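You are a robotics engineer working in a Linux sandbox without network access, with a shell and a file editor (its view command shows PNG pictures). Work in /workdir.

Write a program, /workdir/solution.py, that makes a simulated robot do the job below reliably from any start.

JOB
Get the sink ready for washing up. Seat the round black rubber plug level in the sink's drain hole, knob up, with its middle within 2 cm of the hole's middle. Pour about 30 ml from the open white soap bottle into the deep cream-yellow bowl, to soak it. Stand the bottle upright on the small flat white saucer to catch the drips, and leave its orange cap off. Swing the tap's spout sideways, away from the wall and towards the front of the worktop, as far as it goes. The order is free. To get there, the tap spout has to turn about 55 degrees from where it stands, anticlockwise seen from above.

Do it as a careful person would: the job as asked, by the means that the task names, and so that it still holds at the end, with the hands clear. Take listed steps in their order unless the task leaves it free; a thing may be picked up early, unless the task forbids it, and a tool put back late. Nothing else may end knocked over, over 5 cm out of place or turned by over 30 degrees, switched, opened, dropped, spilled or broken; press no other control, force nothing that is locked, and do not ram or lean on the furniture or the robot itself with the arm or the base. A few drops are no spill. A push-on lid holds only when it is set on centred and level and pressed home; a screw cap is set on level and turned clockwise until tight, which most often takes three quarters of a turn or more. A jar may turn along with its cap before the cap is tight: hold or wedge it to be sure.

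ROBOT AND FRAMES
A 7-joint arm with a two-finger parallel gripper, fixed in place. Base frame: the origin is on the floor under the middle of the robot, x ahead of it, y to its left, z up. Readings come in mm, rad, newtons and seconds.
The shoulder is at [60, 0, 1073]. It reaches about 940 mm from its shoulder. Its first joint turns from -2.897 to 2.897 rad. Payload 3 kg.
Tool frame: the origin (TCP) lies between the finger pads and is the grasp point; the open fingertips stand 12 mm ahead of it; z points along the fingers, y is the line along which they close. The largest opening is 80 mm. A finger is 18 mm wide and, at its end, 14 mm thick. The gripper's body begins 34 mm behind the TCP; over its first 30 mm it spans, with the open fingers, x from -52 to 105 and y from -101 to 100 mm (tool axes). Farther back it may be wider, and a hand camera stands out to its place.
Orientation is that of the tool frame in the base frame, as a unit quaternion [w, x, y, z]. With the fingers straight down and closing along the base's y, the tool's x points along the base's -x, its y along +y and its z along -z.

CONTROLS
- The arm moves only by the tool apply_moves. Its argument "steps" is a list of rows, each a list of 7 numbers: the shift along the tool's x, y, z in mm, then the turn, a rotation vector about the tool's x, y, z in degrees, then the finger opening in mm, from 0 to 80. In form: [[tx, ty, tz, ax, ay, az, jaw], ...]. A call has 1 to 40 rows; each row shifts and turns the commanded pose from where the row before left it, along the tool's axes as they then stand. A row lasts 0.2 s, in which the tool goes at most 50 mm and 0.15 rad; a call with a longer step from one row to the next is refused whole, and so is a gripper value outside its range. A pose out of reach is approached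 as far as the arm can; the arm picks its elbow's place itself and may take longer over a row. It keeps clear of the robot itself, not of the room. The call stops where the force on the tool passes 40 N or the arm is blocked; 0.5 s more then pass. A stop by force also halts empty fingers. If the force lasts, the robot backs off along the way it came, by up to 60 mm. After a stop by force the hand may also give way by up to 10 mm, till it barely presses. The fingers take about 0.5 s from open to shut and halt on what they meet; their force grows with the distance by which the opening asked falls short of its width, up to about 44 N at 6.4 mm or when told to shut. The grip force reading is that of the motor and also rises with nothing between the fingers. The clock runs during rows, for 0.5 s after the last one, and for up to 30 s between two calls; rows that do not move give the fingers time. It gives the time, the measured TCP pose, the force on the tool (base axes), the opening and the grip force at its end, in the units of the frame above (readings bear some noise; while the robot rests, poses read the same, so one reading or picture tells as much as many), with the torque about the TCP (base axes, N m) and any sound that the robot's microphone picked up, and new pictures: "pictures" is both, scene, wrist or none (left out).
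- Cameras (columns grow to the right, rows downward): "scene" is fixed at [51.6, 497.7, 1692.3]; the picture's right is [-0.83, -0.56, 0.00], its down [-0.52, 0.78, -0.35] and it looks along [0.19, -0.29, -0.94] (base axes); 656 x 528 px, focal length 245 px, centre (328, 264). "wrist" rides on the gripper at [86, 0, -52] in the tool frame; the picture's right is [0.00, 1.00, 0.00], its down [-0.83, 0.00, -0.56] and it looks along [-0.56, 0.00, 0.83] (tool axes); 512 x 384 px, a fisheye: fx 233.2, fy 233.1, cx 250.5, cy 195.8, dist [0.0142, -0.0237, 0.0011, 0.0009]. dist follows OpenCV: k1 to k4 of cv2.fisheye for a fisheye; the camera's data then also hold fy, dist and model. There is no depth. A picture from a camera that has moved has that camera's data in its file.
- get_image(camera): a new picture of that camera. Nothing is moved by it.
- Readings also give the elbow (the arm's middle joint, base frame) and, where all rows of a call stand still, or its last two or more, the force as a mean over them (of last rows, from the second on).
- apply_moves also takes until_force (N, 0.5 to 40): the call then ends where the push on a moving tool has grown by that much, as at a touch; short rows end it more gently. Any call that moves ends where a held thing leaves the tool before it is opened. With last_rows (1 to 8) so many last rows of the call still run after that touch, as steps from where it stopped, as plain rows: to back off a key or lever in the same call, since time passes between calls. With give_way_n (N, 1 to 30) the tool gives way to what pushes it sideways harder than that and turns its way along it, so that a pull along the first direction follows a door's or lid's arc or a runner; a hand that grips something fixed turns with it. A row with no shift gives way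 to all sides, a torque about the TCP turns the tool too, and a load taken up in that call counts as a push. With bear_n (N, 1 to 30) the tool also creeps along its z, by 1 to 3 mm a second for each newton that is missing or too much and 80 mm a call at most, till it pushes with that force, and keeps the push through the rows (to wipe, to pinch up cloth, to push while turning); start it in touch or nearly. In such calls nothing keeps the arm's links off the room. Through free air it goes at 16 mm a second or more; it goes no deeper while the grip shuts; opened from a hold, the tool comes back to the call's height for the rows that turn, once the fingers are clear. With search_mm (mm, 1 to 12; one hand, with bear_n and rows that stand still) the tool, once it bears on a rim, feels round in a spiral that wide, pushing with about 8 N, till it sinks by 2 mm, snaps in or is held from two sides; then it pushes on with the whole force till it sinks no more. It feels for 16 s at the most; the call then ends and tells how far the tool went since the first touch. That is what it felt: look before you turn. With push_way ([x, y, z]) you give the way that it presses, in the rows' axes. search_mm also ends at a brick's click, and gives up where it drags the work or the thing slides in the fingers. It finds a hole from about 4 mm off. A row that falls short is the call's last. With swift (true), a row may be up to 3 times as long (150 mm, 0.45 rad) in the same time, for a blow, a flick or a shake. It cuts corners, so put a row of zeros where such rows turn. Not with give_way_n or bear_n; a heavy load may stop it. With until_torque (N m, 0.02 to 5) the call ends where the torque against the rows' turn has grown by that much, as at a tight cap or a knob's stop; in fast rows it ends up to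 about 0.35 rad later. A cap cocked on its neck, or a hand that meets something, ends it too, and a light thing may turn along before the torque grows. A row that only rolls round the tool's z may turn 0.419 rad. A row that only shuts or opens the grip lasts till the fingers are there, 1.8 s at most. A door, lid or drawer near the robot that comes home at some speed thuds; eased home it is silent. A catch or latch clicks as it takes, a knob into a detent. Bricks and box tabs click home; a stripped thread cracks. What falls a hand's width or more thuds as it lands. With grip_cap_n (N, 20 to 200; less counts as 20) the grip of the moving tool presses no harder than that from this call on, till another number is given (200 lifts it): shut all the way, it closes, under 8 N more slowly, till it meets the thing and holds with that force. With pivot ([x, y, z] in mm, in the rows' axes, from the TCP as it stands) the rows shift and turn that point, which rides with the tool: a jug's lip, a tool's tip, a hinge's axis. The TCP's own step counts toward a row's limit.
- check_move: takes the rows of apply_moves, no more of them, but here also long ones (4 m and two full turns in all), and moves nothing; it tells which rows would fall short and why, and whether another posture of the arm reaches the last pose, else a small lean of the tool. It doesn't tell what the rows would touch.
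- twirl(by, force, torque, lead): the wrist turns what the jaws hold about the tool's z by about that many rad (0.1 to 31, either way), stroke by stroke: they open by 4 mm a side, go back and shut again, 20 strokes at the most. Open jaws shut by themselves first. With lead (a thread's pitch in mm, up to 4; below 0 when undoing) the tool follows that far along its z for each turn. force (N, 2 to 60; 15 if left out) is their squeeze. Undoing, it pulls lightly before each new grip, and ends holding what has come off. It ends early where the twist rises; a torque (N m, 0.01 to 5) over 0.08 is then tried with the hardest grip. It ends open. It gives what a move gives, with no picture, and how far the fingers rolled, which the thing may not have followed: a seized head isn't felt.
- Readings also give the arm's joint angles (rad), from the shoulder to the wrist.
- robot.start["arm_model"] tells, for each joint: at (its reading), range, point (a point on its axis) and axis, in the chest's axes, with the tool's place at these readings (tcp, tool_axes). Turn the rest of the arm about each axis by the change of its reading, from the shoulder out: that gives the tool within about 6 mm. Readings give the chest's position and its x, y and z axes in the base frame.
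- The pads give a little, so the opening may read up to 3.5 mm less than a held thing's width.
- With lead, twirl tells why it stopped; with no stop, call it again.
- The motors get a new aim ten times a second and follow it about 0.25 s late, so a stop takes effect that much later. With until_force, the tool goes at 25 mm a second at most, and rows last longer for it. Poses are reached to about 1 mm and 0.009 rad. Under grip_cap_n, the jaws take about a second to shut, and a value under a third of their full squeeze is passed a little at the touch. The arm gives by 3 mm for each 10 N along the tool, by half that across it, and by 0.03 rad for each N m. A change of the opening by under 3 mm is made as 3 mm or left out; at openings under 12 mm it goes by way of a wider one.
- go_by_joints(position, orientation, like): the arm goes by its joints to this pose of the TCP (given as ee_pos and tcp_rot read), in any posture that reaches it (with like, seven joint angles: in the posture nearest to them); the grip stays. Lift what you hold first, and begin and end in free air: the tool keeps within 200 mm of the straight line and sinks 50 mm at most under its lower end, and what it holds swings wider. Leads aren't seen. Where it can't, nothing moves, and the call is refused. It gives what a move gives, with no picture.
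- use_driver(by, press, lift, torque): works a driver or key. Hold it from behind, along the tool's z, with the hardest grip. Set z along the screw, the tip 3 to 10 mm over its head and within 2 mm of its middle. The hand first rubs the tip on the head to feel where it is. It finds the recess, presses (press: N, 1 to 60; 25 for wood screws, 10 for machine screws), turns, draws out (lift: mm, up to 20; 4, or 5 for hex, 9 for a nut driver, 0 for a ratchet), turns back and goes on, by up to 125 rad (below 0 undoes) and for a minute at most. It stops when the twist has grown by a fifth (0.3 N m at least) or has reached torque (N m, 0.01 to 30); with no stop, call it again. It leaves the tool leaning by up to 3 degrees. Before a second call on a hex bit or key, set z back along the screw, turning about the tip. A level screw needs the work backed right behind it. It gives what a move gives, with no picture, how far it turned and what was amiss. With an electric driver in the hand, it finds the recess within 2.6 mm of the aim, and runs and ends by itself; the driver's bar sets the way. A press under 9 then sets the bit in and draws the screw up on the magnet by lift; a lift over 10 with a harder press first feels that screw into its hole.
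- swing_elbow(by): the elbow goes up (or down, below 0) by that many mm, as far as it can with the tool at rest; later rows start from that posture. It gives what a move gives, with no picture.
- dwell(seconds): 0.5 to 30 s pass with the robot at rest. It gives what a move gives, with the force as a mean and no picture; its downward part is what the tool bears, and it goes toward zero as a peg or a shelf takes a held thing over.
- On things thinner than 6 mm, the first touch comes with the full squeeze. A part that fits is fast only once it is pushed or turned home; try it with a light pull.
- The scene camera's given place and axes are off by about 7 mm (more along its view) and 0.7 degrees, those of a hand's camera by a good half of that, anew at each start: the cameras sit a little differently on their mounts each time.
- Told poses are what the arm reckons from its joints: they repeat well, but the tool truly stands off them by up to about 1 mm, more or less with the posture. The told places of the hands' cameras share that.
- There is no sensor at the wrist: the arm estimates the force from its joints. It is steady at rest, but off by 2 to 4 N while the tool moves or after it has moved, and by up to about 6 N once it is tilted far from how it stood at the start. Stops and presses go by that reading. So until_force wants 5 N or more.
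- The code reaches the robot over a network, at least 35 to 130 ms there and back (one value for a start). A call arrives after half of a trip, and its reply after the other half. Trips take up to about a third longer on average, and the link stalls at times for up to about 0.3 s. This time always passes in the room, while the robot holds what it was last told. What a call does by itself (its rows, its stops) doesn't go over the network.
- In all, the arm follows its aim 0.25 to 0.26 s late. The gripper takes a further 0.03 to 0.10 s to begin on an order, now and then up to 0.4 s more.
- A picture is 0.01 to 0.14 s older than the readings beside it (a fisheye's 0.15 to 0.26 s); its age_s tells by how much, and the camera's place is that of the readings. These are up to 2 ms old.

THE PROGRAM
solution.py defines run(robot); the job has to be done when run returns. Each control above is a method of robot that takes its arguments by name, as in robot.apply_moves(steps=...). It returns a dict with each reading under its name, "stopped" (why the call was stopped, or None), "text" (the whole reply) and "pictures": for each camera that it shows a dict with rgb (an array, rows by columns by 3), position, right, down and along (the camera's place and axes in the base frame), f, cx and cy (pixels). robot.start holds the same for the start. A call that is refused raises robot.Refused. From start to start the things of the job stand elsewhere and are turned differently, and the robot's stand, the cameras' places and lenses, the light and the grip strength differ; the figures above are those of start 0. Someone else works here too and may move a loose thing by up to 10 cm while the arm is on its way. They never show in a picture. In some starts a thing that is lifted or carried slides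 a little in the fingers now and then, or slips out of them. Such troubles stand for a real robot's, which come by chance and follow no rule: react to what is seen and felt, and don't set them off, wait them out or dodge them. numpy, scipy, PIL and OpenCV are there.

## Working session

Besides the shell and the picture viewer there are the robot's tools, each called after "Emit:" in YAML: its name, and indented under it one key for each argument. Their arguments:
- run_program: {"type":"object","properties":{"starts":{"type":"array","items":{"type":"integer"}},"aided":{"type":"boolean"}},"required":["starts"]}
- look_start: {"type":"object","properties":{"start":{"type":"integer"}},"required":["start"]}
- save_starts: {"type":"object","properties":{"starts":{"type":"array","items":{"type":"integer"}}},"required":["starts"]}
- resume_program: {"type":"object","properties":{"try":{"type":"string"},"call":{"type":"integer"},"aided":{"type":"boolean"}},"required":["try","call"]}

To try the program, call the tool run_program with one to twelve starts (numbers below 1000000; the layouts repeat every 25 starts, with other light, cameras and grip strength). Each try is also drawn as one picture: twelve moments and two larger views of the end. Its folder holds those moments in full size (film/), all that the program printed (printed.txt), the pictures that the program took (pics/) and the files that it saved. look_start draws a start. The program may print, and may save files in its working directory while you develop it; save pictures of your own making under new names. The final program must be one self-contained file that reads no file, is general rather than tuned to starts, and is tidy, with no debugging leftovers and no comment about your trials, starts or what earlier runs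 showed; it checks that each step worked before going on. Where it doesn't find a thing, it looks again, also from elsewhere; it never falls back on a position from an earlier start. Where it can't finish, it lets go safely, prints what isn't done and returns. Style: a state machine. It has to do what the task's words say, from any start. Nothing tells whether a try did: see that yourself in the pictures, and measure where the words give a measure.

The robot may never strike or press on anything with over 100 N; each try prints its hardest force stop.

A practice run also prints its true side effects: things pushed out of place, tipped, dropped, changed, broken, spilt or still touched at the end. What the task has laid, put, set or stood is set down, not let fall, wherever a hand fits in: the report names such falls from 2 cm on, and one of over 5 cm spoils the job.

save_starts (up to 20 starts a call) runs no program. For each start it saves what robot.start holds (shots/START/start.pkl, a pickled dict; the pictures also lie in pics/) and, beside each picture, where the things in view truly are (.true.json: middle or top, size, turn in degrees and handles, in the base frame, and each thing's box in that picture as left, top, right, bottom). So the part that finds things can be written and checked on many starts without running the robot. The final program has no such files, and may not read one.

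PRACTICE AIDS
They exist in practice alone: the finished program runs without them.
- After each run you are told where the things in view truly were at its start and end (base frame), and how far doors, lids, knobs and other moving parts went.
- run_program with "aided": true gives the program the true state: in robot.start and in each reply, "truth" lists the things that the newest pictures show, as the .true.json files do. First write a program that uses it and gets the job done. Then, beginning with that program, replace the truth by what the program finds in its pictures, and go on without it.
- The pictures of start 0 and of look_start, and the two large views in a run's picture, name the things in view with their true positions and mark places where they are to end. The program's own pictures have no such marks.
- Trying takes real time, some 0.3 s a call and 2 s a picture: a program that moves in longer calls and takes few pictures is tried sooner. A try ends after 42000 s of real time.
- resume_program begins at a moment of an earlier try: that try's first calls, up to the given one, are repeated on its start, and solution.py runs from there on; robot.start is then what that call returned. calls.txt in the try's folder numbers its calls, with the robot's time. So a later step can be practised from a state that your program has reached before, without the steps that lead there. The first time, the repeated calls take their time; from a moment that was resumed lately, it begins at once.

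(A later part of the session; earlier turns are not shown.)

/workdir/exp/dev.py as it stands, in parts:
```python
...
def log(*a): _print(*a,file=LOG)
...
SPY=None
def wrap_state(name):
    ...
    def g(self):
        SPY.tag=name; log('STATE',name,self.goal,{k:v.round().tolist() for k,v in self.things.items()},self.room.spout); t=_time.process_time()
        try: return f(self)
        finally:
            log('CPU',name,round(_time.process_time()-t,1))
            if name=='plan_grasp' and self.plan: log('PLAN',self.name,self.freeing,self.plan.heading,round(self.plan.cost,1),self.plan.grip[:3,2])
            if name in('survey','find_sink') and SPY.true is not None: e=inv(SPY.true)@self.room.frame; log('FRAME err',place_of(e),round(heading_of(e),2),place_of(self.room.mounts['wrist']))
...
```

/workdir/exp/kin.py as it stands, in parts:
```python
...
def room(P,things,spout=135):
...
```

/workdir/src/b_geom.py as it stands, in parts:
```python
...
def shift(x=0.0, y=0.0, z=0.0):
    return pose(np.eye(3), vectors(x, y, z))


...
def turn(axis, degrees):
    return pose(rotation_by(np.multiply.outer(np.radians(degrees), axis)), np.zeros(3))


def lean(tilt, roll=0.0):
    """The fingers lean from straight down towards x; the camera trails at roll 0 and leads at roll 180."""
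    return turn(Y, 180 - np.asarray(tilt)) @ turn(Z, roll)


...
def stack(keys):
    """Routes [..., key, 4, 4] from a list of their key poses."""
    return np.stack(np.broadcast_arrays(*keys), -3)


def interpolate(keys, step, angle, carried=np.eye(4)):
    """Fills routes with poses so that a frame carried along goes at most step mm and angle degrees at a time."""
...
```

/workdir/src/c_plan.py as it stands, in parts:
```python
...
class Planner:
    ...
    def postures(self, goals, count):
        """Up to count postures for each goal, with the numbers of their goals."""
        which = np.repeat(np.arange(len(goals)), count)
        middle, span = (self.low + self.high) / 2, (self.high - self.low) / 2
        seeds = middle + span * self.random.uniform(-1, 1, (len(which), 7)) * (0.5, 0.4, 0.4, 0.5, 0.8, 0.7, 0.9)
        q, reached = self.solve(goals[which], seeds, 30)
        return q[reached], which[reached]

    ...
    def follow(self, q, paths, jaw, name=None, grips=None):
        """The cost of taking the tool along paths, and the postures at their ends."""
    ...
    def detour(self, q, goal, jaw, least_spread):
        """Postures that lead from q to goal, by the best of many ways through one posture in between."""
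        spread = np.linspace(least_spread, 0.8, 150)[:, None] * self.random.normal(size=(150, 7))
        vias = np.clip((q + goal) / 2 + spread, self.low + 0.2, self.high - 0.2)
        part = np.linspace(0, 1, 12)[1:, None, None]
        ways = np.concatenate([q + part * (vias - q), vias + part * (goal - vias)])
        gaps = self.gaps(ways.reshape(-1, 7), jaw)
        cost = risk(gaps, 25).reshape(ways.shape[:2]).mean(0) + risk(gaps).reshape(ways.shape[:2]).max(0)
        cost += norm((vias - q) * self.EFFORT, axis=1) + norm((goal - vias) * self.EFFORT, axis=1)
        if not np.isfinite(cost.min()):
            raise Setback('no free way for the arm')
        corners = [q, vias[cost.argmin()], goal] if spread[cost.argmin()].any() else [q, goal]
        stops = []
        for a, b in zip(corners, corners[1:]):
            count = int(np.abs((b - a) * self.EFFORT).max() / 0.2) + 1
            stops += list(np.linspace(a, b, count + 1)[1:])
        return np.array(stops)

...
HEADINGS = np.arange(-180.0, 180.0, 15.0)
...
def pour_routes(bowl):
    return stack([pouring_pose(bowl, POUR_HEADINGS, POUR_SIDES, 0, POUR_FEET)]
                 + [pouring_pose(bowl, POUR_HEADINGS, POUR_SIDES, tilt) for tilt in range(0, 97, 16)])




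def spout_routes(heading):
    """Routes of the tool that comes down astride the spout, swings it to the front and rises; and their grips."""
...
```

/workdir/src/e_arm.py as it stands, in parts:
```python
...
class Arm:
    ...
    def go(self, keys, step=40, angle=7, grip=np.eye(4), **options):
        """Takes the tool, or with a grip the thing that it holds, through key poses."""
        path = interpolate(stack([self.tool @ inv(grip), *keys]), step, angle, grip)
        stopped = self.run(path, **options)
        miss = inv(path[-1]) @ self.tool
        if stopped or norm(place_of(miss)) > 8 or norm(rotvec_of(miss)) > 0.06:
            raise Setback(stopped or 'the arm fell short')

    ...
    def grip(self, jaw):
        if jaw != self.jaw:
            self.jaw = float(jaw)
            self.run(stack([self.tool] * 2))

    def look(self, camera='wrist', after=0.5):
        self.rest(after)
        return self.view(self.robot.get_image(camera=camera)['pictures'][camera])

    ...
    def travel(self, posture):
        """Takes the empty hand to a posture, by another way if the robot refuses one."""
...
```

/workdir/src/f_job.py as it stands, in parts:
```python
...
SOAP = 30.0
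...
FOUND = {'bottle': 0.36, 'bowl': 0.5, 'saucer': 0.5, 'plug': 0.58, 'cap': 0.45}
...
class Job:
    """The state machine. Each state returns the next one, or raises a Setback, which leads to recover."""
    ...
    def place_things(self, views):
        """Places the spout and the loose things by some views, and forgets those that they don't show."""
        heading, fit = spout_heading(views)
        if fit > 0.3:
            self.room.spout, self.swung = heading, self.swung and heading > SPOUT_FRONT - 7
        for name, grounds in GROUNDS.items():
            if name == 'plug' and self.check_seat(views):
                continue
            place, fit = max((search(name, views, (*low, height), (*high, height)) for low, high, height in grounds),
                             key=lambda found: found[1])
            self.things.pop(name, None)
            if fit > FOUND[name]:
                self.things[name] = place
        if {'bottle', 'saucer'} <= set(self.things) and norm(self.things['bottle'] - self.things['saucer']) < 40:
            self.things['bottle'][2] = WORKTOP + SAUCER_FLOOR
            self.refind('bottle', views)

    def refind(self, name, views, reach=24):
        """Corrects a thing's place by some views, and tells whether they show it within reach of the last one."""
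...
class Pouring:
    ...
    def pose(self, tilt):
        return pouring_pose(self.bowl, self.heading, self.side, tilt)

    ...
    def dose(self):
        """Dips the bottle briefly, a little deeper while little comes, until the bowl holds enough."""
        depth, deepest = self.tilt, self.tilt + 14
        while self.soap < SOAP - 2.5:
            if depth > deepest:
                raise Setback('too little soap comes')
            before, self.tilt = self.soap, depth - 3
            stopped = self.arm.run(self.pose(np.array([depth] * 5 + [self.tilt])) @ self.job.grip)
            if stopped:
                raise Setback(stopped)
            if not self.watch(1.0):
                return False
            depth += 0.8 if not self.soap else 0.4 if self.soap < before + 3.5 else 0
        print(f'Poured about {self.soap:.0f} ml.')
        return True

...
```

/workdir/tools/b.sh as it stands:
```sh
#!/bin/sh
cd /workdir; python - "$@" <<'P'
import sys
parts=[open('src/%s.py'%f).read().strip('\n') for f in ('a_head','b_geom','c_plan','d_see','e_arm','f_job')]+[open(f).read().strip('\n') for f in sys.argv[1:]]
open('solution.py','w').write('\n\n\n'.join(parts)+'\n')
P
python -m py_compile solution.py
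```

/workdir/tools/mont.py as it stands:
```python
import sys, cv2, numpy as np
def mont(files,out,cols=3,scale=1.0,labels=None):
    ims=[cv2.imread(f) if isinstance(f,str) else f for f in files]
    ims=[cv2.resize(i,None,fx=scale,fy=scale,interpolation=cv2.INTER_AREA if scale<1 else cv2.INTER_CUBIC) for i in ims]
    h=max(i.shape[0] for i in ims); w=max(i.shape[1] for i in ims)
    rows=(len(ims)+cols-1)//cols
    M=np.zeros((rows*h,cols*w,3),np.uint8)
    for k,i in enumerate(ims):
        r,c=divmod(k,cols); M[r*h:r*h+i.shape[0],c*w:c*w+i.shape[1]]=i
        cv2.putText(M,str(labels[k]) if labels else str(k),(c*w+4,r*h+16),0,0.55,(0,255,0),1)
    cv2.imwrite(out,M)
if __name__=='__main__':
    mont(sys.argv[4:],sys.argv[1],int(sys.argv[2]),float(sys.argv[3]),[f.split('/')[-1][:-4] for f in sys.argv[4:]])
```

```bash
cd /workdir && grep -n -A70 'search drain' runs/015_start0/log.txt | cut -c1-190 | head -48; ls runs/015_start0 runs/015_start0/pics | head -20; ls runs/015_start0/pics | wc -l; grep -E '^[0-9]+ survey' runs/015_start0/log.txt | cut -c1-170
```

```text
295:   search drain 2 [  2.3   0.8 749. ] 0.59 true None
296-221 seat_plug apply2 t 260.7 p [  0.4   0.4 798.9] z [ 12 -12 -99] F [1.3 0.8 1.1] w 19.0 44.3   
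297-223 seat_plug get_i0 t 261.7 p [  0.3   0.1 798.9] z [ 12 -12 -99] F [1.3 0.6 0.9] w 19.0 43.9  pic69 
298-224 seat_plug apply1 t 262.6 p [  0.3   0.1 798.8] z [ 12 -12 -99] F [1.3 0.7 0.9] w 19.0 43.6   
299-225 seat_plug apply15 t 265.0 p [  0.5   0.2 786.7] z [ 12 -12 -99] F [0.2 0.5 1.8] w 19.0 44.3   STOP stopped in row 9: the force on the tool changed by as much as was asked; the comman
300-TOUCH plug 762.9 true [  1.4  -1.  762. ]
301-226 seat_plug apply26 t 268.6 p [  0.9   0.8 786.3] z [ 13 -12 -98] F [0.9 0.1 2.1] w 19.0 43.7   STOP stopped in row 15: the force on the tool changed by as much as was asked; the comma
302-228 seat_plug get_i0 t 269.7 p [  0.8   0.7 786.3] z [ 13 -12 -98] F [1.8 2.5 1.5] w 19.0 43.9  pic70 
303-229 seat_plug apply1 t 270.5 p [  0.8   0.7 786.3] z [ 13 -12 -98] F [1.7 2.4 1.5] w 19.0 44.4   
304-230 seat_plug apply2 t 271.7 p [  0.8  -0.3 786.2] z [ 13 -12 -98] F [ 1.7 -0.7  1.1] w 43.9 0.1   
305-231 seat_plug apply3 t 272.9 p [ -6.1   7.1 840.7] z [ 12 -12 -98] F [ 3.3 -1.4  0.6] w 43.9 0.0   
306-233 seat_plug get_i0 t 274.0 p [ -6.6   7.2 840.3] z [ 12 -13 -98] F [ 2.3 -0.8  0.8] w 43.9 0.2  pic71 
307-234 seat_plug apply3 t 275.4 p [-13.1  13.7 894.4] z [ 12 -12 -98] F [0.4 0.6 1.8] w 43.9 0.1   
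308-236 seat_plug get_i0 t 276.5 p [-13.2  13.6 894.3] z [ 12 -12 -98] F [0.4 0.6 1.9] w 43.9 0.0  pic72 
309-237 seat_plug apply4 t 278.1 p [ -64.6  -20.  1009.1] z [ 12 -12 -98] F [ 4.  -1.1  2.1] w 43.9 0.1   
310-239 seat_plug get_i0 t 279.2 p [ -65.8  -20.  1008.7] z [ 12 -12 -98] F [ 4.  -2.1 -0.3] w 43.9 0.0  pic73 
311-   plug_in_drain [  1.9   1.5 763. ] tilt 2.0 0.81 true [  1.4   0.4 762. ] 1
312-CPU seat_plug 0.6
313-STATE choose plug {'bottle': [-53.0, -759.0, 908.0], 'bowl': [-109.0, -419.0, 902.0], 'saucer': [-52.0, -760.0, 900.0], 'plug': [2.0, 2.0, 763.0], 'cap': [143.0, -502.0, 902.0]} 135.0
314-CPU choose 0.0
315-STATE swing_spout spout {'bottle': [-53.0, -759.0, 908.0], 'bowl': [-109.0, -419.0, 902.0], 'saucer': [-52.0, -760.0, 900.0], 'plug': [2.0, 2.0, 763.0], 'cap': [143.0, -502.0, 902.0]} 13
316-240 swing_spout apply2 t 280.7 p [ -65.8  -20.  1008.7] z [ 12 -12 -98] F [ 4.1 -2.  -0.3] w 70.1 0.2   
317-241 swing_spout go_by0 t 282.6 p [-142.3   95.1 1162.4] z [ 36  14 -92] F [ 1.9 -1.1  1.5] w 70.1 0.0 q [ 84  -9   8 122 -11  47  78]  
318-242 swing_spout go_by0 t 284.4 p [  69.7  -70.8 1184. ] z [ 35 -36 -87] F [0.2 0.4 2.6] w 70.1 0.0 q [ 60  13  16  90 -34  72  85]  
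319-243 swing_spout apply5 t 288.1 p [  68.2  -69.5 1104.4] z [ 35 -35 -87] F [0.7 0.7 2.6] w 70.1 0.0   
320-244 swing_spout apply2 t 289.3 p [  68.1  -69.3 1104.4] z [ 36 -35 -87] F [0.8 1.1 1.9] w 22.3 45.0   
321-246 swing_spout apply2 t 291.5 p [  68.   -69.3 1104.4] z [ 36 -35 -87] F [0.5 1.1 2.9] w 29.3 0.0   
322-247 swing_spout apply40 t 300.1 p [  25.  -180.9 1105.6] z [ 50   1 -87] F [2.3 0.6 1. ] w 29.3 0.7   
323-248 swing_spout apply17 t 303.0 p [  27.9 -206.  1104.9] z [ 48  12 -87] F [2.2 2.9 2. ] w 29.5 1.6   STOP stopped in row 12: the force on the tool changed by as much as was asked; the c
324-249 swing_spout apply2 t 304.2 p [  27.9 -207.  1105.1] z [ 48  12 -87] F [ 0.8 -0.4  1.8] w 69.6 0.1   
325-250 swing_spout apply4 t 305.7 p [  27.4 -207.2 1185.2] z [ 48  12 -87] F [3.3 0.5 1.1] w 69.6 0.1   
326-CPU swing_spout 0.3
327-STATE choose spout {'bottle': [-53.0, -759.0, 908.0], 'bowl': [-109.0, -419.0, 902.0], 'saucer': [-52.0, -760.0, 900.0], 'plug': [2.0, 2.0, 763.0], 'cap': [143.0, -502.0, 902.0]} 194.592
328-CPU choose 0.0
329-STATE survey spout {'bottle': [-53.0, -759.0, 908.0], 'bowl': [-109.0, -419.0, 902.0], 'saucer': [-52.0, -760.0, 900.0], 'plug': [2.0, 2.0, 763.0], 'cap': [143.0, -502.0, 902.0]} 194.592
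330-251 survey apply2 t 306.9 p [  27.4 -207.  1185.3] z [ 48  12 -87] F [3.4 0.4 1. ] w 79.7 0.0   
331-252 survey go_by0 t 309.9 p [-187.3 -334.4 1454. ] z [ 44 -69 -57] F [0.8 0.1 2.8] w 79.7 0.0 q [ 59 -41   6 115 -49  88  20]  
332-253 survey go_by0 t 312.1 p [-169.3 -149.2 1230. ] z [   0    0 -100] F [ 1.  -0.   0.4] w 79.7 0.0 q [ 51 -28  14 122   6  85  18]  
333-255 survey get_i0 t 313.1 p [-169.4 -149.5 1229.9] z [   0    0 -100] F [ 0.9 -0.2  0.5] w 79.7 0.0  pic74 
334-256 survey go_by0 t 315.3 p [-272.9 -538.1 1418.4] z [ 49   1 -87] F [ 1.8 -0.9  1.8] w 79.7 0.0 q [ 24 -43 -16 112   6  85 -26]  
335-257 survey go_by0 t 317.7 p [-170.2 -649.9 1200.2] z [   0    0 -100] F [-0.6  0.6  2.4] w 79.7 0.1 q [ 23 -11 -17 112  -4  79 -39]  
336-259 survey get_i0 t 318.7 p [-170.2 -649.9 1200. ] z [   0    0 -100] F [-0.6  0.7  2.5] w 79.7 0.1  pic75 
337-260 survey go_by0 t 321.4 p [-212.  -767.5 1309.8] z [ 63 -13 -77] F [ 1.6 -0.7  2. ] w 79.7 0.1 q [ 10 -16 -22 111  26  58  28]  
338-261 survey go_by0 t 323.5 p [ -29.9 -399.5 1230.6] z [ 26  55 -80] F [ 1.5 -0.4  1.1] w 79.7 0.1 q [ 23 -11   0 113  38  79  85]  
339-263 survey get_i0 t 324.6 p [ -30.2 -399.8 1230.5] z [ 26  54 -80] F [2.4 0.1 1.1] w 79.7 0.0  pic76 
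340-265 survey get_i0 t 325.7 p [ -30.1 -399.7 1230.5] z [ 26  54 -80] F [2.3 0.1 1.2] w 79.7 0.1  pic77 
341-   spout_heading 190.0 0.27
342-   search bottle 4 [ -47.5 -758.7  902. ] 0.61 true [ -53.5 -756.9  908. ]
runs/015_start0:
calls.txt
film
film.png
log.txt
meta.pkl
pics
printed.txt
solution.py

runs/015_start0/pics:
000_scene.json
000_scene.png
000_wrist.json
000_wrist.png
007_wrist.json
007_wrist.png
012_wrist.json
012_wrist.png
018_wrist.json
158
1 survey go_by0 t 2.6 p [-332.2  120.1 1137.5] z [-41 -49 -77] F [0.1 0.9 0.1] w 79.9 0.1 q [ 73  14  37  92   2 114  58]  
2 survey go_by0 t 4.4 p [-501.8  122.2  990.2] z [-32 -91 -27] F [0.1 0.5 0.2] w 79.9 0.0 q [ 88  44  45  92  -1 126  28]  
3 survey go_by0 t 6.3 p [-291.7   48.7 1075.5] z [-43 -49 -76] F [2.4 0.7 2.1] w 79.9 0.0 q [ 72   8  28 107   1 106  25]  
4 survey go_by0 t 8.2 p [-170.  -150.3 1230. ] z [   0    0 -100] F [2.1 1.1 1.3] w 79.9 0.1 q [ 58 -27   8 122   4  85  19]  
6 survey get_i0 t 9.3 p [-169.9 -150.2 1230.1] z [   0    0 -100] F [0.9 1.5 0.4] w 79.9 0.0  pic1 
7 survey go_by0 t 11.7 p [-263.2 -465.2 1551.1] z [ 43 -17 -89] F [2.5 0.1 0.7] w 79.9 0.0 q [ 25 -32  -5  82  -1 102 -27]  
8 survey go_by0 t 13.3 p [-170.3 -649.8 1199.6] z [   0    0 -100] F [2.4 0.4 1. ] w 79.9 0.0 q [ 28 -11 -22 111  -4  79 -39]  
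10 survey get_i0 t 14.4 p [-170.3 -649.9 1199.9] z [   0    0 -100] F [2.3 0.6 1. ] w 79.9 0.1  pic2 
11 survey go_by0 t 16.3 p [-191.6 -759.7 1295.9] z [ 38  -9 -92] F [2.8 0.7 2.9] w 79.9 0.1 q [  9  -8 -19 100  13  70 -18]  
12 survey go_by0 t 17.6 p [-270.8 -865.9 1410. ] z [ 62 -35 -70] F [-0.8 -1.5  0.5] w 79.9 0.0 q [-12  -5 -13  90  30  61   3]  
13 survey go_by0 t 20.4 p [ -30.1 -399.8 1230.3] z [ 25  54 -80] F [ 1.3 -0.2  0.8] w 79.9 0.0 q [ 14 -10   8 112  39  80  84]  
15 survey get_i0 t 21.5 p [ -30.1 -400.2 1230.3] z [ 26  54 -80] F [ 1.5 -0.1  0.9] w 79.9 0.0  pic3 
17 survey get_i0 t 22.7 p [ -30.1 -400.2 1230.3] z [ 26  54 -80] F [ 1.6 -0.1  0.9] w 79.9 0.0  pic4 
251 survey apply2 t 306.9 p [  27.4 -207.  1185.3] z [ 48  12 -87] F [3.4 0.4 1. ] w 79.7 0.0   
252 survey go_by0 t 309.9 p [-187.3 -334.4 1454. ] z [ 44 -69 -57] F [0.8 0.1 2.8] w 79.7 0.0 q [ 59 -41   6 115 -49  88  20]  
253 survey go_by0 t 312.1 p [-169.3 -149.2 1230. ] z [   0    0 -100] F [ 1.  -0.   0.4] w 79.7 0.0 q [ 51 -28  14 122   6  85  18]  
255 survey get_i0 t 313.1 p [-169.4 -149.5 1229.9] z [   0    0 -100] F [ 0.9 -0.2  0.5] w 79.7 0.0  pic74 
256 survey go_by0 t 315.3 p [-272.9 -538.1 1418.4] z [ 49   1 -87] F [ 1.8 -0.9  1.8] w 79.7 0.0 q [ 24 -43 -16 112   6  85 -26]  
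257 survey go_by0 t 317.7 p [-170.2 -649.9 1200.2] z [   0    0 -100] F [-0.6  0.6  2.4] w 79.7 0.1 q [ 23 -11 -17 112  -4  79 -39]  
259 survey get_i0 t 318.7 p [-170.2 -649.9 1200. ] z [   0    0 -100] F [-0.6  0.7  2.5] w 79.7 0.1  pic75 
260 survey go_by0 t 321.4 p [-212.  -767.5 1309.8] z [ 63 -13 -77] F [ 1.6 -0.7  2. ] w 79.7 0.1 q [ 10 -16 -22 111  26  58  28]  
261 survey go_by0 t 323.5 p [ -29.9 -399.5 1230.6] z [ 26  55 -80] F [ 1.5 -0.4  1.1] w 79.7 0.1 q [ 23 -11   0 113  38  79  85]  
263 survey get_i0 t 324.6 p [ -30.2 -399.8 1230.5] z [ 26  54 -80] F [2.4 0.1 1.1] w 79.7 0.0  pic76 
265 survey get_i0 t 325.7 p [ -30.1 -399.7 1230.5] z [ 26  54 -80] F [2.3 0.1 1.2] w 79.7 0.1  pic77 
```

```bash
cd /workdir && cat tools/t_pool3.py; cat tools/t_level.py; cat tools/data.py; grep -n -A22 'def level' exp/d3.py; cat tools/show.py
```

```text
exec(open('/workdir/tools/data.py').read())
def lin(x): x=x/255.; return np.where(x<.04045,x/12.92,((x+.055)/1.055)**2.4)
def measure(v,b):
    radii=np.arange(4,60,.5); px=v.project(b+radii[:,None,None]*circle(1,0,72)+14*Z)
    red=sample(v.layers['red'],px); warm=sample(v.layers['warm'],px); seen=v.sees(px); seen=seen[4:]&seen[:-4]
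    step=np.clip(np.minimum(red[4:]-red[:-4],2*(warm[4:]-warm[:-4])),0,1)*seen
    s=step.sum(1)/(seen.sum(1)+6); k=s.argmax(); w=np.maximum(s-.6*s[k],0)*(abs(radii[2:-2]-radii[k+2])<3); r=w@radii[2:-2]/(w.sum()+1e-9)
    im=lin(v.lens['rgb'].astype('f4')).astype('f4')
    def col(a,b_,z):
        P=v.project(np.vstack([b+circle(x,z,40) for x in np.linspace(a,b_,6)])); ok=v.sees(P); return sample(im,P)[ok] if ok.any() else np.full((1,3),np.nan)
    cream=np.median(col(54,60,14),0); p=col(4,20,14)/cream
    return r,s[k],np.median(p[:,0]),np.median((p[:,1]-p[:,0])/(p[:,2]-p[:,0]+1e-6))
res={}
for run in [f'014_start{s}' for s in (0,3,9,10,14,18)]+R13[1:]:
    R=calibrated(run); print(run); o=[]
    V=R.views('^(pour|back).* wrist'); V=[v for v in V if v.p.get('tilt',0)>74]
    for v in V:
        B=inv(R.room.frame)@v.tool@inv(v.p['grip'])
        v.hide(transform(B,np.vstack([circle(17,188),circle(19,171),circle(30,120)])))
        bowl=true_place(v.p['T'],'bowl',R.room.frame); b=place_of(refine('bowl',[v],lambda a:upright(bowl+a),[4,4,6],(8,4,2)))
        r,s,red,hue=measure(v,b); t=np.degrees(np.arccos(B[2,2]))
        if s>.1: o.append('%.1f/%.1f:%.1f(%d,%d,%d)'%(v.p['tilt'],t,r,s*100,np.nan_to_num(red)*100,np.nan_to_num(hue)*100))
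    print('  ',' '.join(o[:24]))
exec(open('/workdir/tools/data.py').read())
from scipy.optimize import minimize
def level(v,b,Rr=28.5):
    v.clear[:]=1
    def score(P,blur): return sum(v.agreement([(l,P)],blur)[0] for l in ('red','warm'))/2
    x,y,z=combinations(np.arange(-12,12.1,1.5),np.arange(-12,12.1,1.5),np.arange(45,108,2.))
    c=b+vectors(x,y,z); s=score(c[:,None]+circle(Rr,0,48),1.2); c=c[s.argmax()]
    ring=circle(Rr,0,120)
    d=fit_edges(lambda d:[(v,l,v.project(c+d+ring)) for l in ('warm',)],np.array([5,5,9.]),(3,2,2))
    e=fit_edges(lambda d:[(v,l,v.project(c+d+ring)) for l in ('red',)],np.array([5,5,9.]),(3,2,2))
    return (c+d-b)[2],(c+e-b)[2],s.max()
if __name__=='__main__':
  out={}
  for run in sys.argv[1:]:
    R=calibrated(run); res=[]
    for tag in 'AB':
        V=R.views(f'^level{tag} (35) wrist')
        rows=np.array([level(v,true_place(v.p['T'],'bottle',R.room.frame)) for v in V]); res.append(np.median(rows,0))
        print(run,tag,rows[:,0],rows[:,1],(rows[:,2]*100).round())
    out[run]=(res[0]-res[1])[:2]*np.pi*28.5**2/1000; print('   ml',out[run])
import sys,pickle,glob,re,time; sys.path.insert(0,'/workdir/tools')
from mont import mont; import show, common
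for f in ('a_head','b_geom','c_plan','d_see','e_arm'): exec(compile(open(f'/workdir/src/{f}.py').read(),f,'exec'))
np.set_printoptions(precision=1,suppress=True,linewidth=200)
NAMES={'bottle':'dish soap bottle','bowl':'yellow cereal bowl','saucer':'saucer','plug':'sink plug','cap':'lid'}
def true_frame(T): k=T['kitchen sink bowl']; return upright([*k['top'][:2],0],k['yaw']+180)
def true_place(T,name,frame): x=T[NAMES[name]]; return transform(inv(frame),np.array([[*x['centre'][:2],x['foot_top_z'][0]]]))[0]
class Run:
    def __init__(s,run):
        s.run=run; s.room=Room((0,0,0))
        if isinstance(run,int):
            d,T=common.load(run); s.start=d; s.pics=[dict(p,cam=c,tag='start',tool=tool_in(d),q=d['joint angles'],width=d['grip_width'],T=T) for c,p in d['pictures'].items()]
        elif run.startswith('008'):
            D=pickle.load(open(f'/workdir/runs/{run}/pics.pkl','rb')); s.start=common.load(int(run[9:]))[0]
            s.pics=[dict(p,tool=tool_in(dict(ee_pos=p['ee'],tcp_rot=p['rot'])),width=80) for p in D['pics']]
            T={}
            for p in s.pics: T.update(p['T'] if isinstance(p['T'],dict) else {x['name']:x for x in p['T']}); p['T']=dict(T)
        else:
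            M=show.pics(run); s.start=M['start']; s.pics=[p for p in M['pics'] if 'file' in p]
        s.frame=true_frame(s.pics[-1]['T']); s.planner=Planner(s.start,s.room)
        s.room.mast=pose(np.eye(3),[p for p in s.pics if p['cam']=='scene'][0]['position'])
    def view(s,p):
        if 'rgb' not in p: p['rgb']=cv2.imread(p['file'])[...,::-1].copy()
        tool=inv(s.room.frame)@p['tool']
        if p['cam']=='wrist': b=sight_balls(p['width']); balls=(transform(tool,b[:,:3]),b[:,3])
        else: c,r=s.planner.balls(np.array([p['q']]),p['width']); balls=(c[0],r+12)
        v=View(p,s.room,p['tool'],balls); v.p=p; return v
    def views(s,rx): return [s.view(p) for p in s.pics if re.search(rx,p['tag']+' '+p['cam'])]
def draw(v,edges=(),scale=1,mask=True,crop=None):
    im=v.lens['rgb'][...,::-1].copy()
    if mask: im=(im*(0.45+0.55*v.clear[...,None])).astype('u1')
    im=cv2.resize(im,None,fx=scale,fy=scale,interpolation=cv2.INTER_CUBIC); allp=[]
    for layer,pts in edges:
        for u in v.project(pts).reshape(-1,2):
            u=(u+.5)*scale-.5
            if np.abs(u).max()<9000: cv2.circle(im,(int(round(u[0])),int(round(u[1]))),1 if scale>1 else 0,{'warm':(255,0,0),'light':(0,255,0),'red':(0,0,255)}[layer],-1); allp.append(u)
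    if crop:
        c=(np.min(allp,0)+np.max(allp,0))/2; im=cv2.getRectSubPix(im,(crop,crop),(float(round(c[0])),float(round(c[1]))))
    return im
R8=[f'008_start{s}' for s in (0,3,5,7,9,10,13,15,17,18,19,21)]
R13=['010_start8']+[f'013_start{s}' for s in (4,6,11,13,20)]
import os
def calibrated(run):
    R=Run(run); c=f'/workdir/view/cal_{run}.pkl'
    if os.path.exists(c): R.room.frame,R.room.mounts=pickle.load(open(c,'rb')); return R
    R.room.frame=R.frame; V=R.views('^(start|S.|top|survey.) ')
    q=settle_sink(R.room,V,(8,4,2,2)); e=inv(R.frame)@R.room.frame; print(run,'%.2f'%q,place_of(e)[:2],'%.2f'%heading_of(e),place_of(R.room.mounts['wrist']),place_of(R.room.mounts['scene']))
    pickle.dump((R.room.frame,R.room.mounts),open(c,'wb')); return R
73:    def level(tag):
74-        b=th['bottle']; cam=np.array([87.4,0.5,-52.6])
75-        def at(h,dz,dx=0): R=turn(Z,h)@lean(45,180); return pose(R[...,:3,:3],b+(188+dz)*Z-R[...,:3,:3]@cam)@shift(y=dx)
76-        keys=stack([at(HEADINGS,150),at(HEADINGS,35)]); q,w=P.postures(keys[:,0],8); cost,_=P.follow(q,interpolate(keys[w],30,15),80,'bottle'); cost+=norm((q-arm.joints)*P.EFFORT,axis=1)
77-        k=cost.argmin(); h=HEADINGS[w[k]]; arm.grip(80); arm.travel(q[k]); look(tag+' far'); b=th['bottle']
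78-        for dz,dx in ((90,0),(60,0),(35,0),(35,-5),(35,5),(60,0)): arm.go([at(h,dz,dx)],20); look(tag+' %d'%dz); b=th['bottle']
79-        arm.go([at(h,150)])
80-    name='bottle'; level('levelA')
81-    tasks=lambda:[(pour_routes(th['bowl']),False),(put_routes(th['saucer']+SAUCER_FLOOR*Z,CARRY_HEIGHTS[:1]),True)]
82-    G=take(name,WORKING_GRIPS[name],tasks)
83-    routes=pour_routes(th['bowl']); k=choose(name,G,routes,False); h,side=POUR_HEADINGS[k],POUR_SIDES[k]; spy.extra.update(side=side,heading=h)
84-    arm.go(list(lead_in(arm.tool@inv(G),routes[k,0])[1:]),30,6,G); look('pour 0'); last=0
85-    base=inv(room.frame); goal=33+int(abs(spy.start['ee_pos'][0])*7)%12; print('goal',goal)
86-    def shot(tag):
87-        spy.tag=tag; r=spy.get_image(camera='wrist'); update(); rr,tg=pool(r['pictures']['wrist']); log('TILT',last,spy.T[NAMES[name]]['tilt'],'pool',round(rr,1),'tongue',tg); return rr,tg
88-    def tip(t,secs=.5,tag=None):
89-        nonlocal last
90-        arm.go([pouring_pose(th['bowl'],h,side,a) for a in np.linspace(last,t,2+int(abs(t-last)/8))[1:]],25,4,G); last=t; spy.extra['tilt']=t
91-        arm.reading=spy.dwell(seconds=secs); return shot(tag or 'pour %.1f'%t)
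92-    empty=None
93-    def pool(p):
94-        nonlocal empty
95-        g=np.arange(-55,55.1,1.); xx,yy=np.meshgrid(g,g); v=View(p,room,None,(np.array([[0,0,-9999.]]),np.array([1.])))
import sys,pickle,cv2,re,glob; sys.path.insert(0,'/workdir/tools'); from mont import mont
def pics(run):
    M=pickle.load(open(f'/workdir/runs/{run}/meta.pkl','rb'))
    for c in ('wrist','scene'):
        fs=sorted(glob.glob(f'/workdir/runs/{run}/pics/*_{c}.png')); ps=[p for p in M['pics'] if p['cam']==c]
        if len(fs)!=len(ps): print('MISMATCH',run,c,len(fs),len(ps))
        for f,p in zip(fs,ps): p['file']=f
    return M
if __name__=='__main__':
    ims=[];lab=[]
    for run in sys.argv[4:]:
        for p in pics(run)['pics']:
            if 'file' in p and re.search(sys.argv[1],p['tag']+' '+p['cam']): ims.append(cv2.resize(cv2.imread(p['file']),(512,384))); lab.append(f"{run[9:]}:{p['n']} {p['tag']}")
    print(len(ims)); mont(ims,'view/a.png',int(sys.argv[2]),float(sys.argv[3]),lab)
```

```bash
cd /workdir && python tools/t_pool3.py 2>&1 | sed -E 's/[0-9.]+\/[0-9.]+://g; s/\(([0-9]+),[0-9-]+,[0-9-]+\)/(\1)/g' | cut -c1-330; python tools/show.py '^pour wrist' 6 0.5 015_start0
```

```text
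014_start0
   8.0(14) 7.9(14) 19.9(15) 19.9(15) 30.0(18) 30.0(18) 32.3(30) 34.9(34) 36.6(40) 36.6(41) 40.6(44) 40.6(45) 42.4(50) 42.8(44) 42.4(44)
014_start3
   6.0(10) 5.9(10) 6.9(16) 6.8(16) 14.4(17) 14.4(17) 14.2(21) 14.2(21) 31.4(31) 31.4(30) 34.4(31) 34.3(31) 38.5(33) 38.6(33) 39.7(36) 39.4(41) 38.6(40)
014_start9
   24.3(10) 24.3(10) 30.1(21) 30.1(20) 32.9(20) 32.7(29) 32.2(30)
014_start10
   13.9(12) 13.9(11) 13.7(14) 13.7(14) 30.5(20) 30.5(20) 31.2(20) 31.2(20) 32.8(23) 32.8(23) 38.3(30) 45.1(26) 40.8(36) 40.1(34)
014_start14
   19.0(10) 19.1(10) 19.6(12) 19.5(12) 19.0(14) 18.9(13) 18.2(14) 18.2(14) 36.0(34) 36.1(34) 38.0(30) 38.1(30) 42.0(41) 42.9(39) 45.0(38) 45.1(38) 46.6(30) 47.5(32) 46.7(36)
014_start18
   8.9(11) 8.9(10) 21.3(11) 21.3(11) 20.8(16) 20.8(16) 33.3(38) 33.3(38) 36.2(38) 36.2(39) 39.4(36) 40.0(41) 39.5(42)
013_start4
   9.5(14) 9.5(14) 16.9(14) 21.9(12) 21.8(13) 21.7(15) 33.5(34) 36.0(37) 42.9(25) 45.2(26) 46.2(25) 47.6(24) 52.3(39) 50.9(22) 54.5(35) 53.2(20) 53.7(21) 54.7(19) 55.5(21) 56.8(37) 54.8(22) 54.2(21) 52.9(17)
013_start6
   11.6(16) 14.2(12) 13.9(11) 30.7(29) 30.7(29) 30.7(29) 36.6(41) 43.0(29) 39.8(42) 41.6(39) 42.3(41) 48.3(23) 49.9(24) 53.3(35) 51.9(20) 55.4(34) 57.4(29) 56.8(17) 57.0(15) 57.5(16) 57.3(19) 56.7(21) 55.9(20)
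013_start11
   7.9(12) 30.1(20) 30.1(20) 30.2(20) 30.0(20) 34.8(34) 34.8(34) 34.8(34) 34.8(34) 37.4(44) 37.4(43) 41.3(44) 42.2(42) 43.3(44) 45.3(40) 46.7(38) 46.7(38) 50.1(33) 50.1(34) 50.1(33) 49.7(39) 49.1(40) 48.4(38)
013_start13
   6.3(12) 6.3(12) 6.3(15) 6.7(18) 10.4(20) 15.2(22) 30.0(27) 30.0(27) 29.9(27) 33.3(32) 35.0(32) 36.8(36) 36.9(35) 39.0(40) 45.8(30) 47.7(30) 48.8(27) 49.9(27) 50.3(26) 52.3(42) 49.6(27) 49.2(27)
013_start20
   6.7(27) 38.0(32) 39.6(35) 42.0(34) 44.1(30) 45.5(31) 54.5(30) 55.8(30) 55.0(14) 57.4(24) 56.9(14) 57.7(22) 57.2(14) 57.6(20) 57.8(14) 57.2(20) 56.9(19) 58.3(12) 58.2(11) 58.3(12) 57.1(21) 58.0(15) 58.0(19)
28
```

```bash
cd /workdir && python - <<'P'
import re
s=open('src/c_plan.py').read()
s=s.replace("cost += norm((vias - q) * self.EFFORT, axis=1) + norm((goal - vias) * self.EFFORT, axis=1)","cost += 3 * (norm((vias - q) * self.EFFORT, axis=1) + norm((goal - vias) * self.EFFORT, axis=1))")
s=s.replace("""range(0, 97, 16)])




def""","""range(0, 97, 16)])


def""")
open('src/c_plan.py','w').write(s)
s=open('src/f_job.py').read()
s=s.replace("""        if fit > FOUND[name]:
            self.things[name] = place
        return fit > FOUND[name]
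""","""        if fit > min(FOUND[name], 0.46):
            self.things[name] = place
            return True
        return False
""")
s=s.replace("np.array([depth] * 5 + [self.tilt])","np.array([depth] * (5 if before < SOAP / 2 else 3) + [self.tilt])")
open('src/f_job.py','w').write(s)
s=open('exp/dev.py').read()
s=s.replace("log('STATE',name,self.goal,{k:v.round().tolist() for k,v in self.things.items()},self.room.spout)","log('STATE',name,self.goal,*([{k:v.round().astype(int).tolist() for k,v in self.things.items()},self.room.spout] if name=='plan_grasp' else []))")
open('exp/dev.py','w').write(s)
P
cat > exp/x_level.py <<'P'
def level(job,tag):
    arm,P=job.arm,job.planner; b=job.things['bottle']; cam=np.array([87.4,0.5,-52.6])
    def at(h,dz,dx=0): R=turn(Z,h)@lean(45,180); return pose(R[...,:3,:3],b+(188+dz)*Z-R[...,:3,:3]@cam)@shift(y=dx)
    keys=stack([at(HEADINGS,150),at(HEADINGS,35)]); q,w=P.postures(keys[:,0],8); cost,_=P.follow(q,interpolate(keys[w],30,15),80,'bottle'); cost+=norm((q-arm.joints)*P.EFFORT,axis=1)
    if not np.isfinite(cost).any() or cost.min()>15: log('NO LEVEL'); return
    k=cost.argmin(); h=HEADINGS[w[k]]; arm.grip(80); SPY.tag=tag; arm.travel(q[k])
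    for dz,dx in ((90,0),(35,0),(35,-5),(35,5)):
        arm.go([at(h,dz,dx)],20); SPY.tag=tag+' %d'%dz; v=arm.look()
        if dz>50: job.refind('bottle',[v],130); b=job.things['bottle']
    arm.go([at(h,150)])
_choose=Job.choose; DONE=[]
def choose(self):
    if not DONE and 'bottle' in self.things: DONE.append(1); level(self,'levelA')
    return _choose(self)
Job.choose=choose
def after(job):
    if 'bottle' in job.things: level(job,'levelB')
P
tools/b.sh exp/dev.py exp/x_level.py
```

```text
(no output)
```

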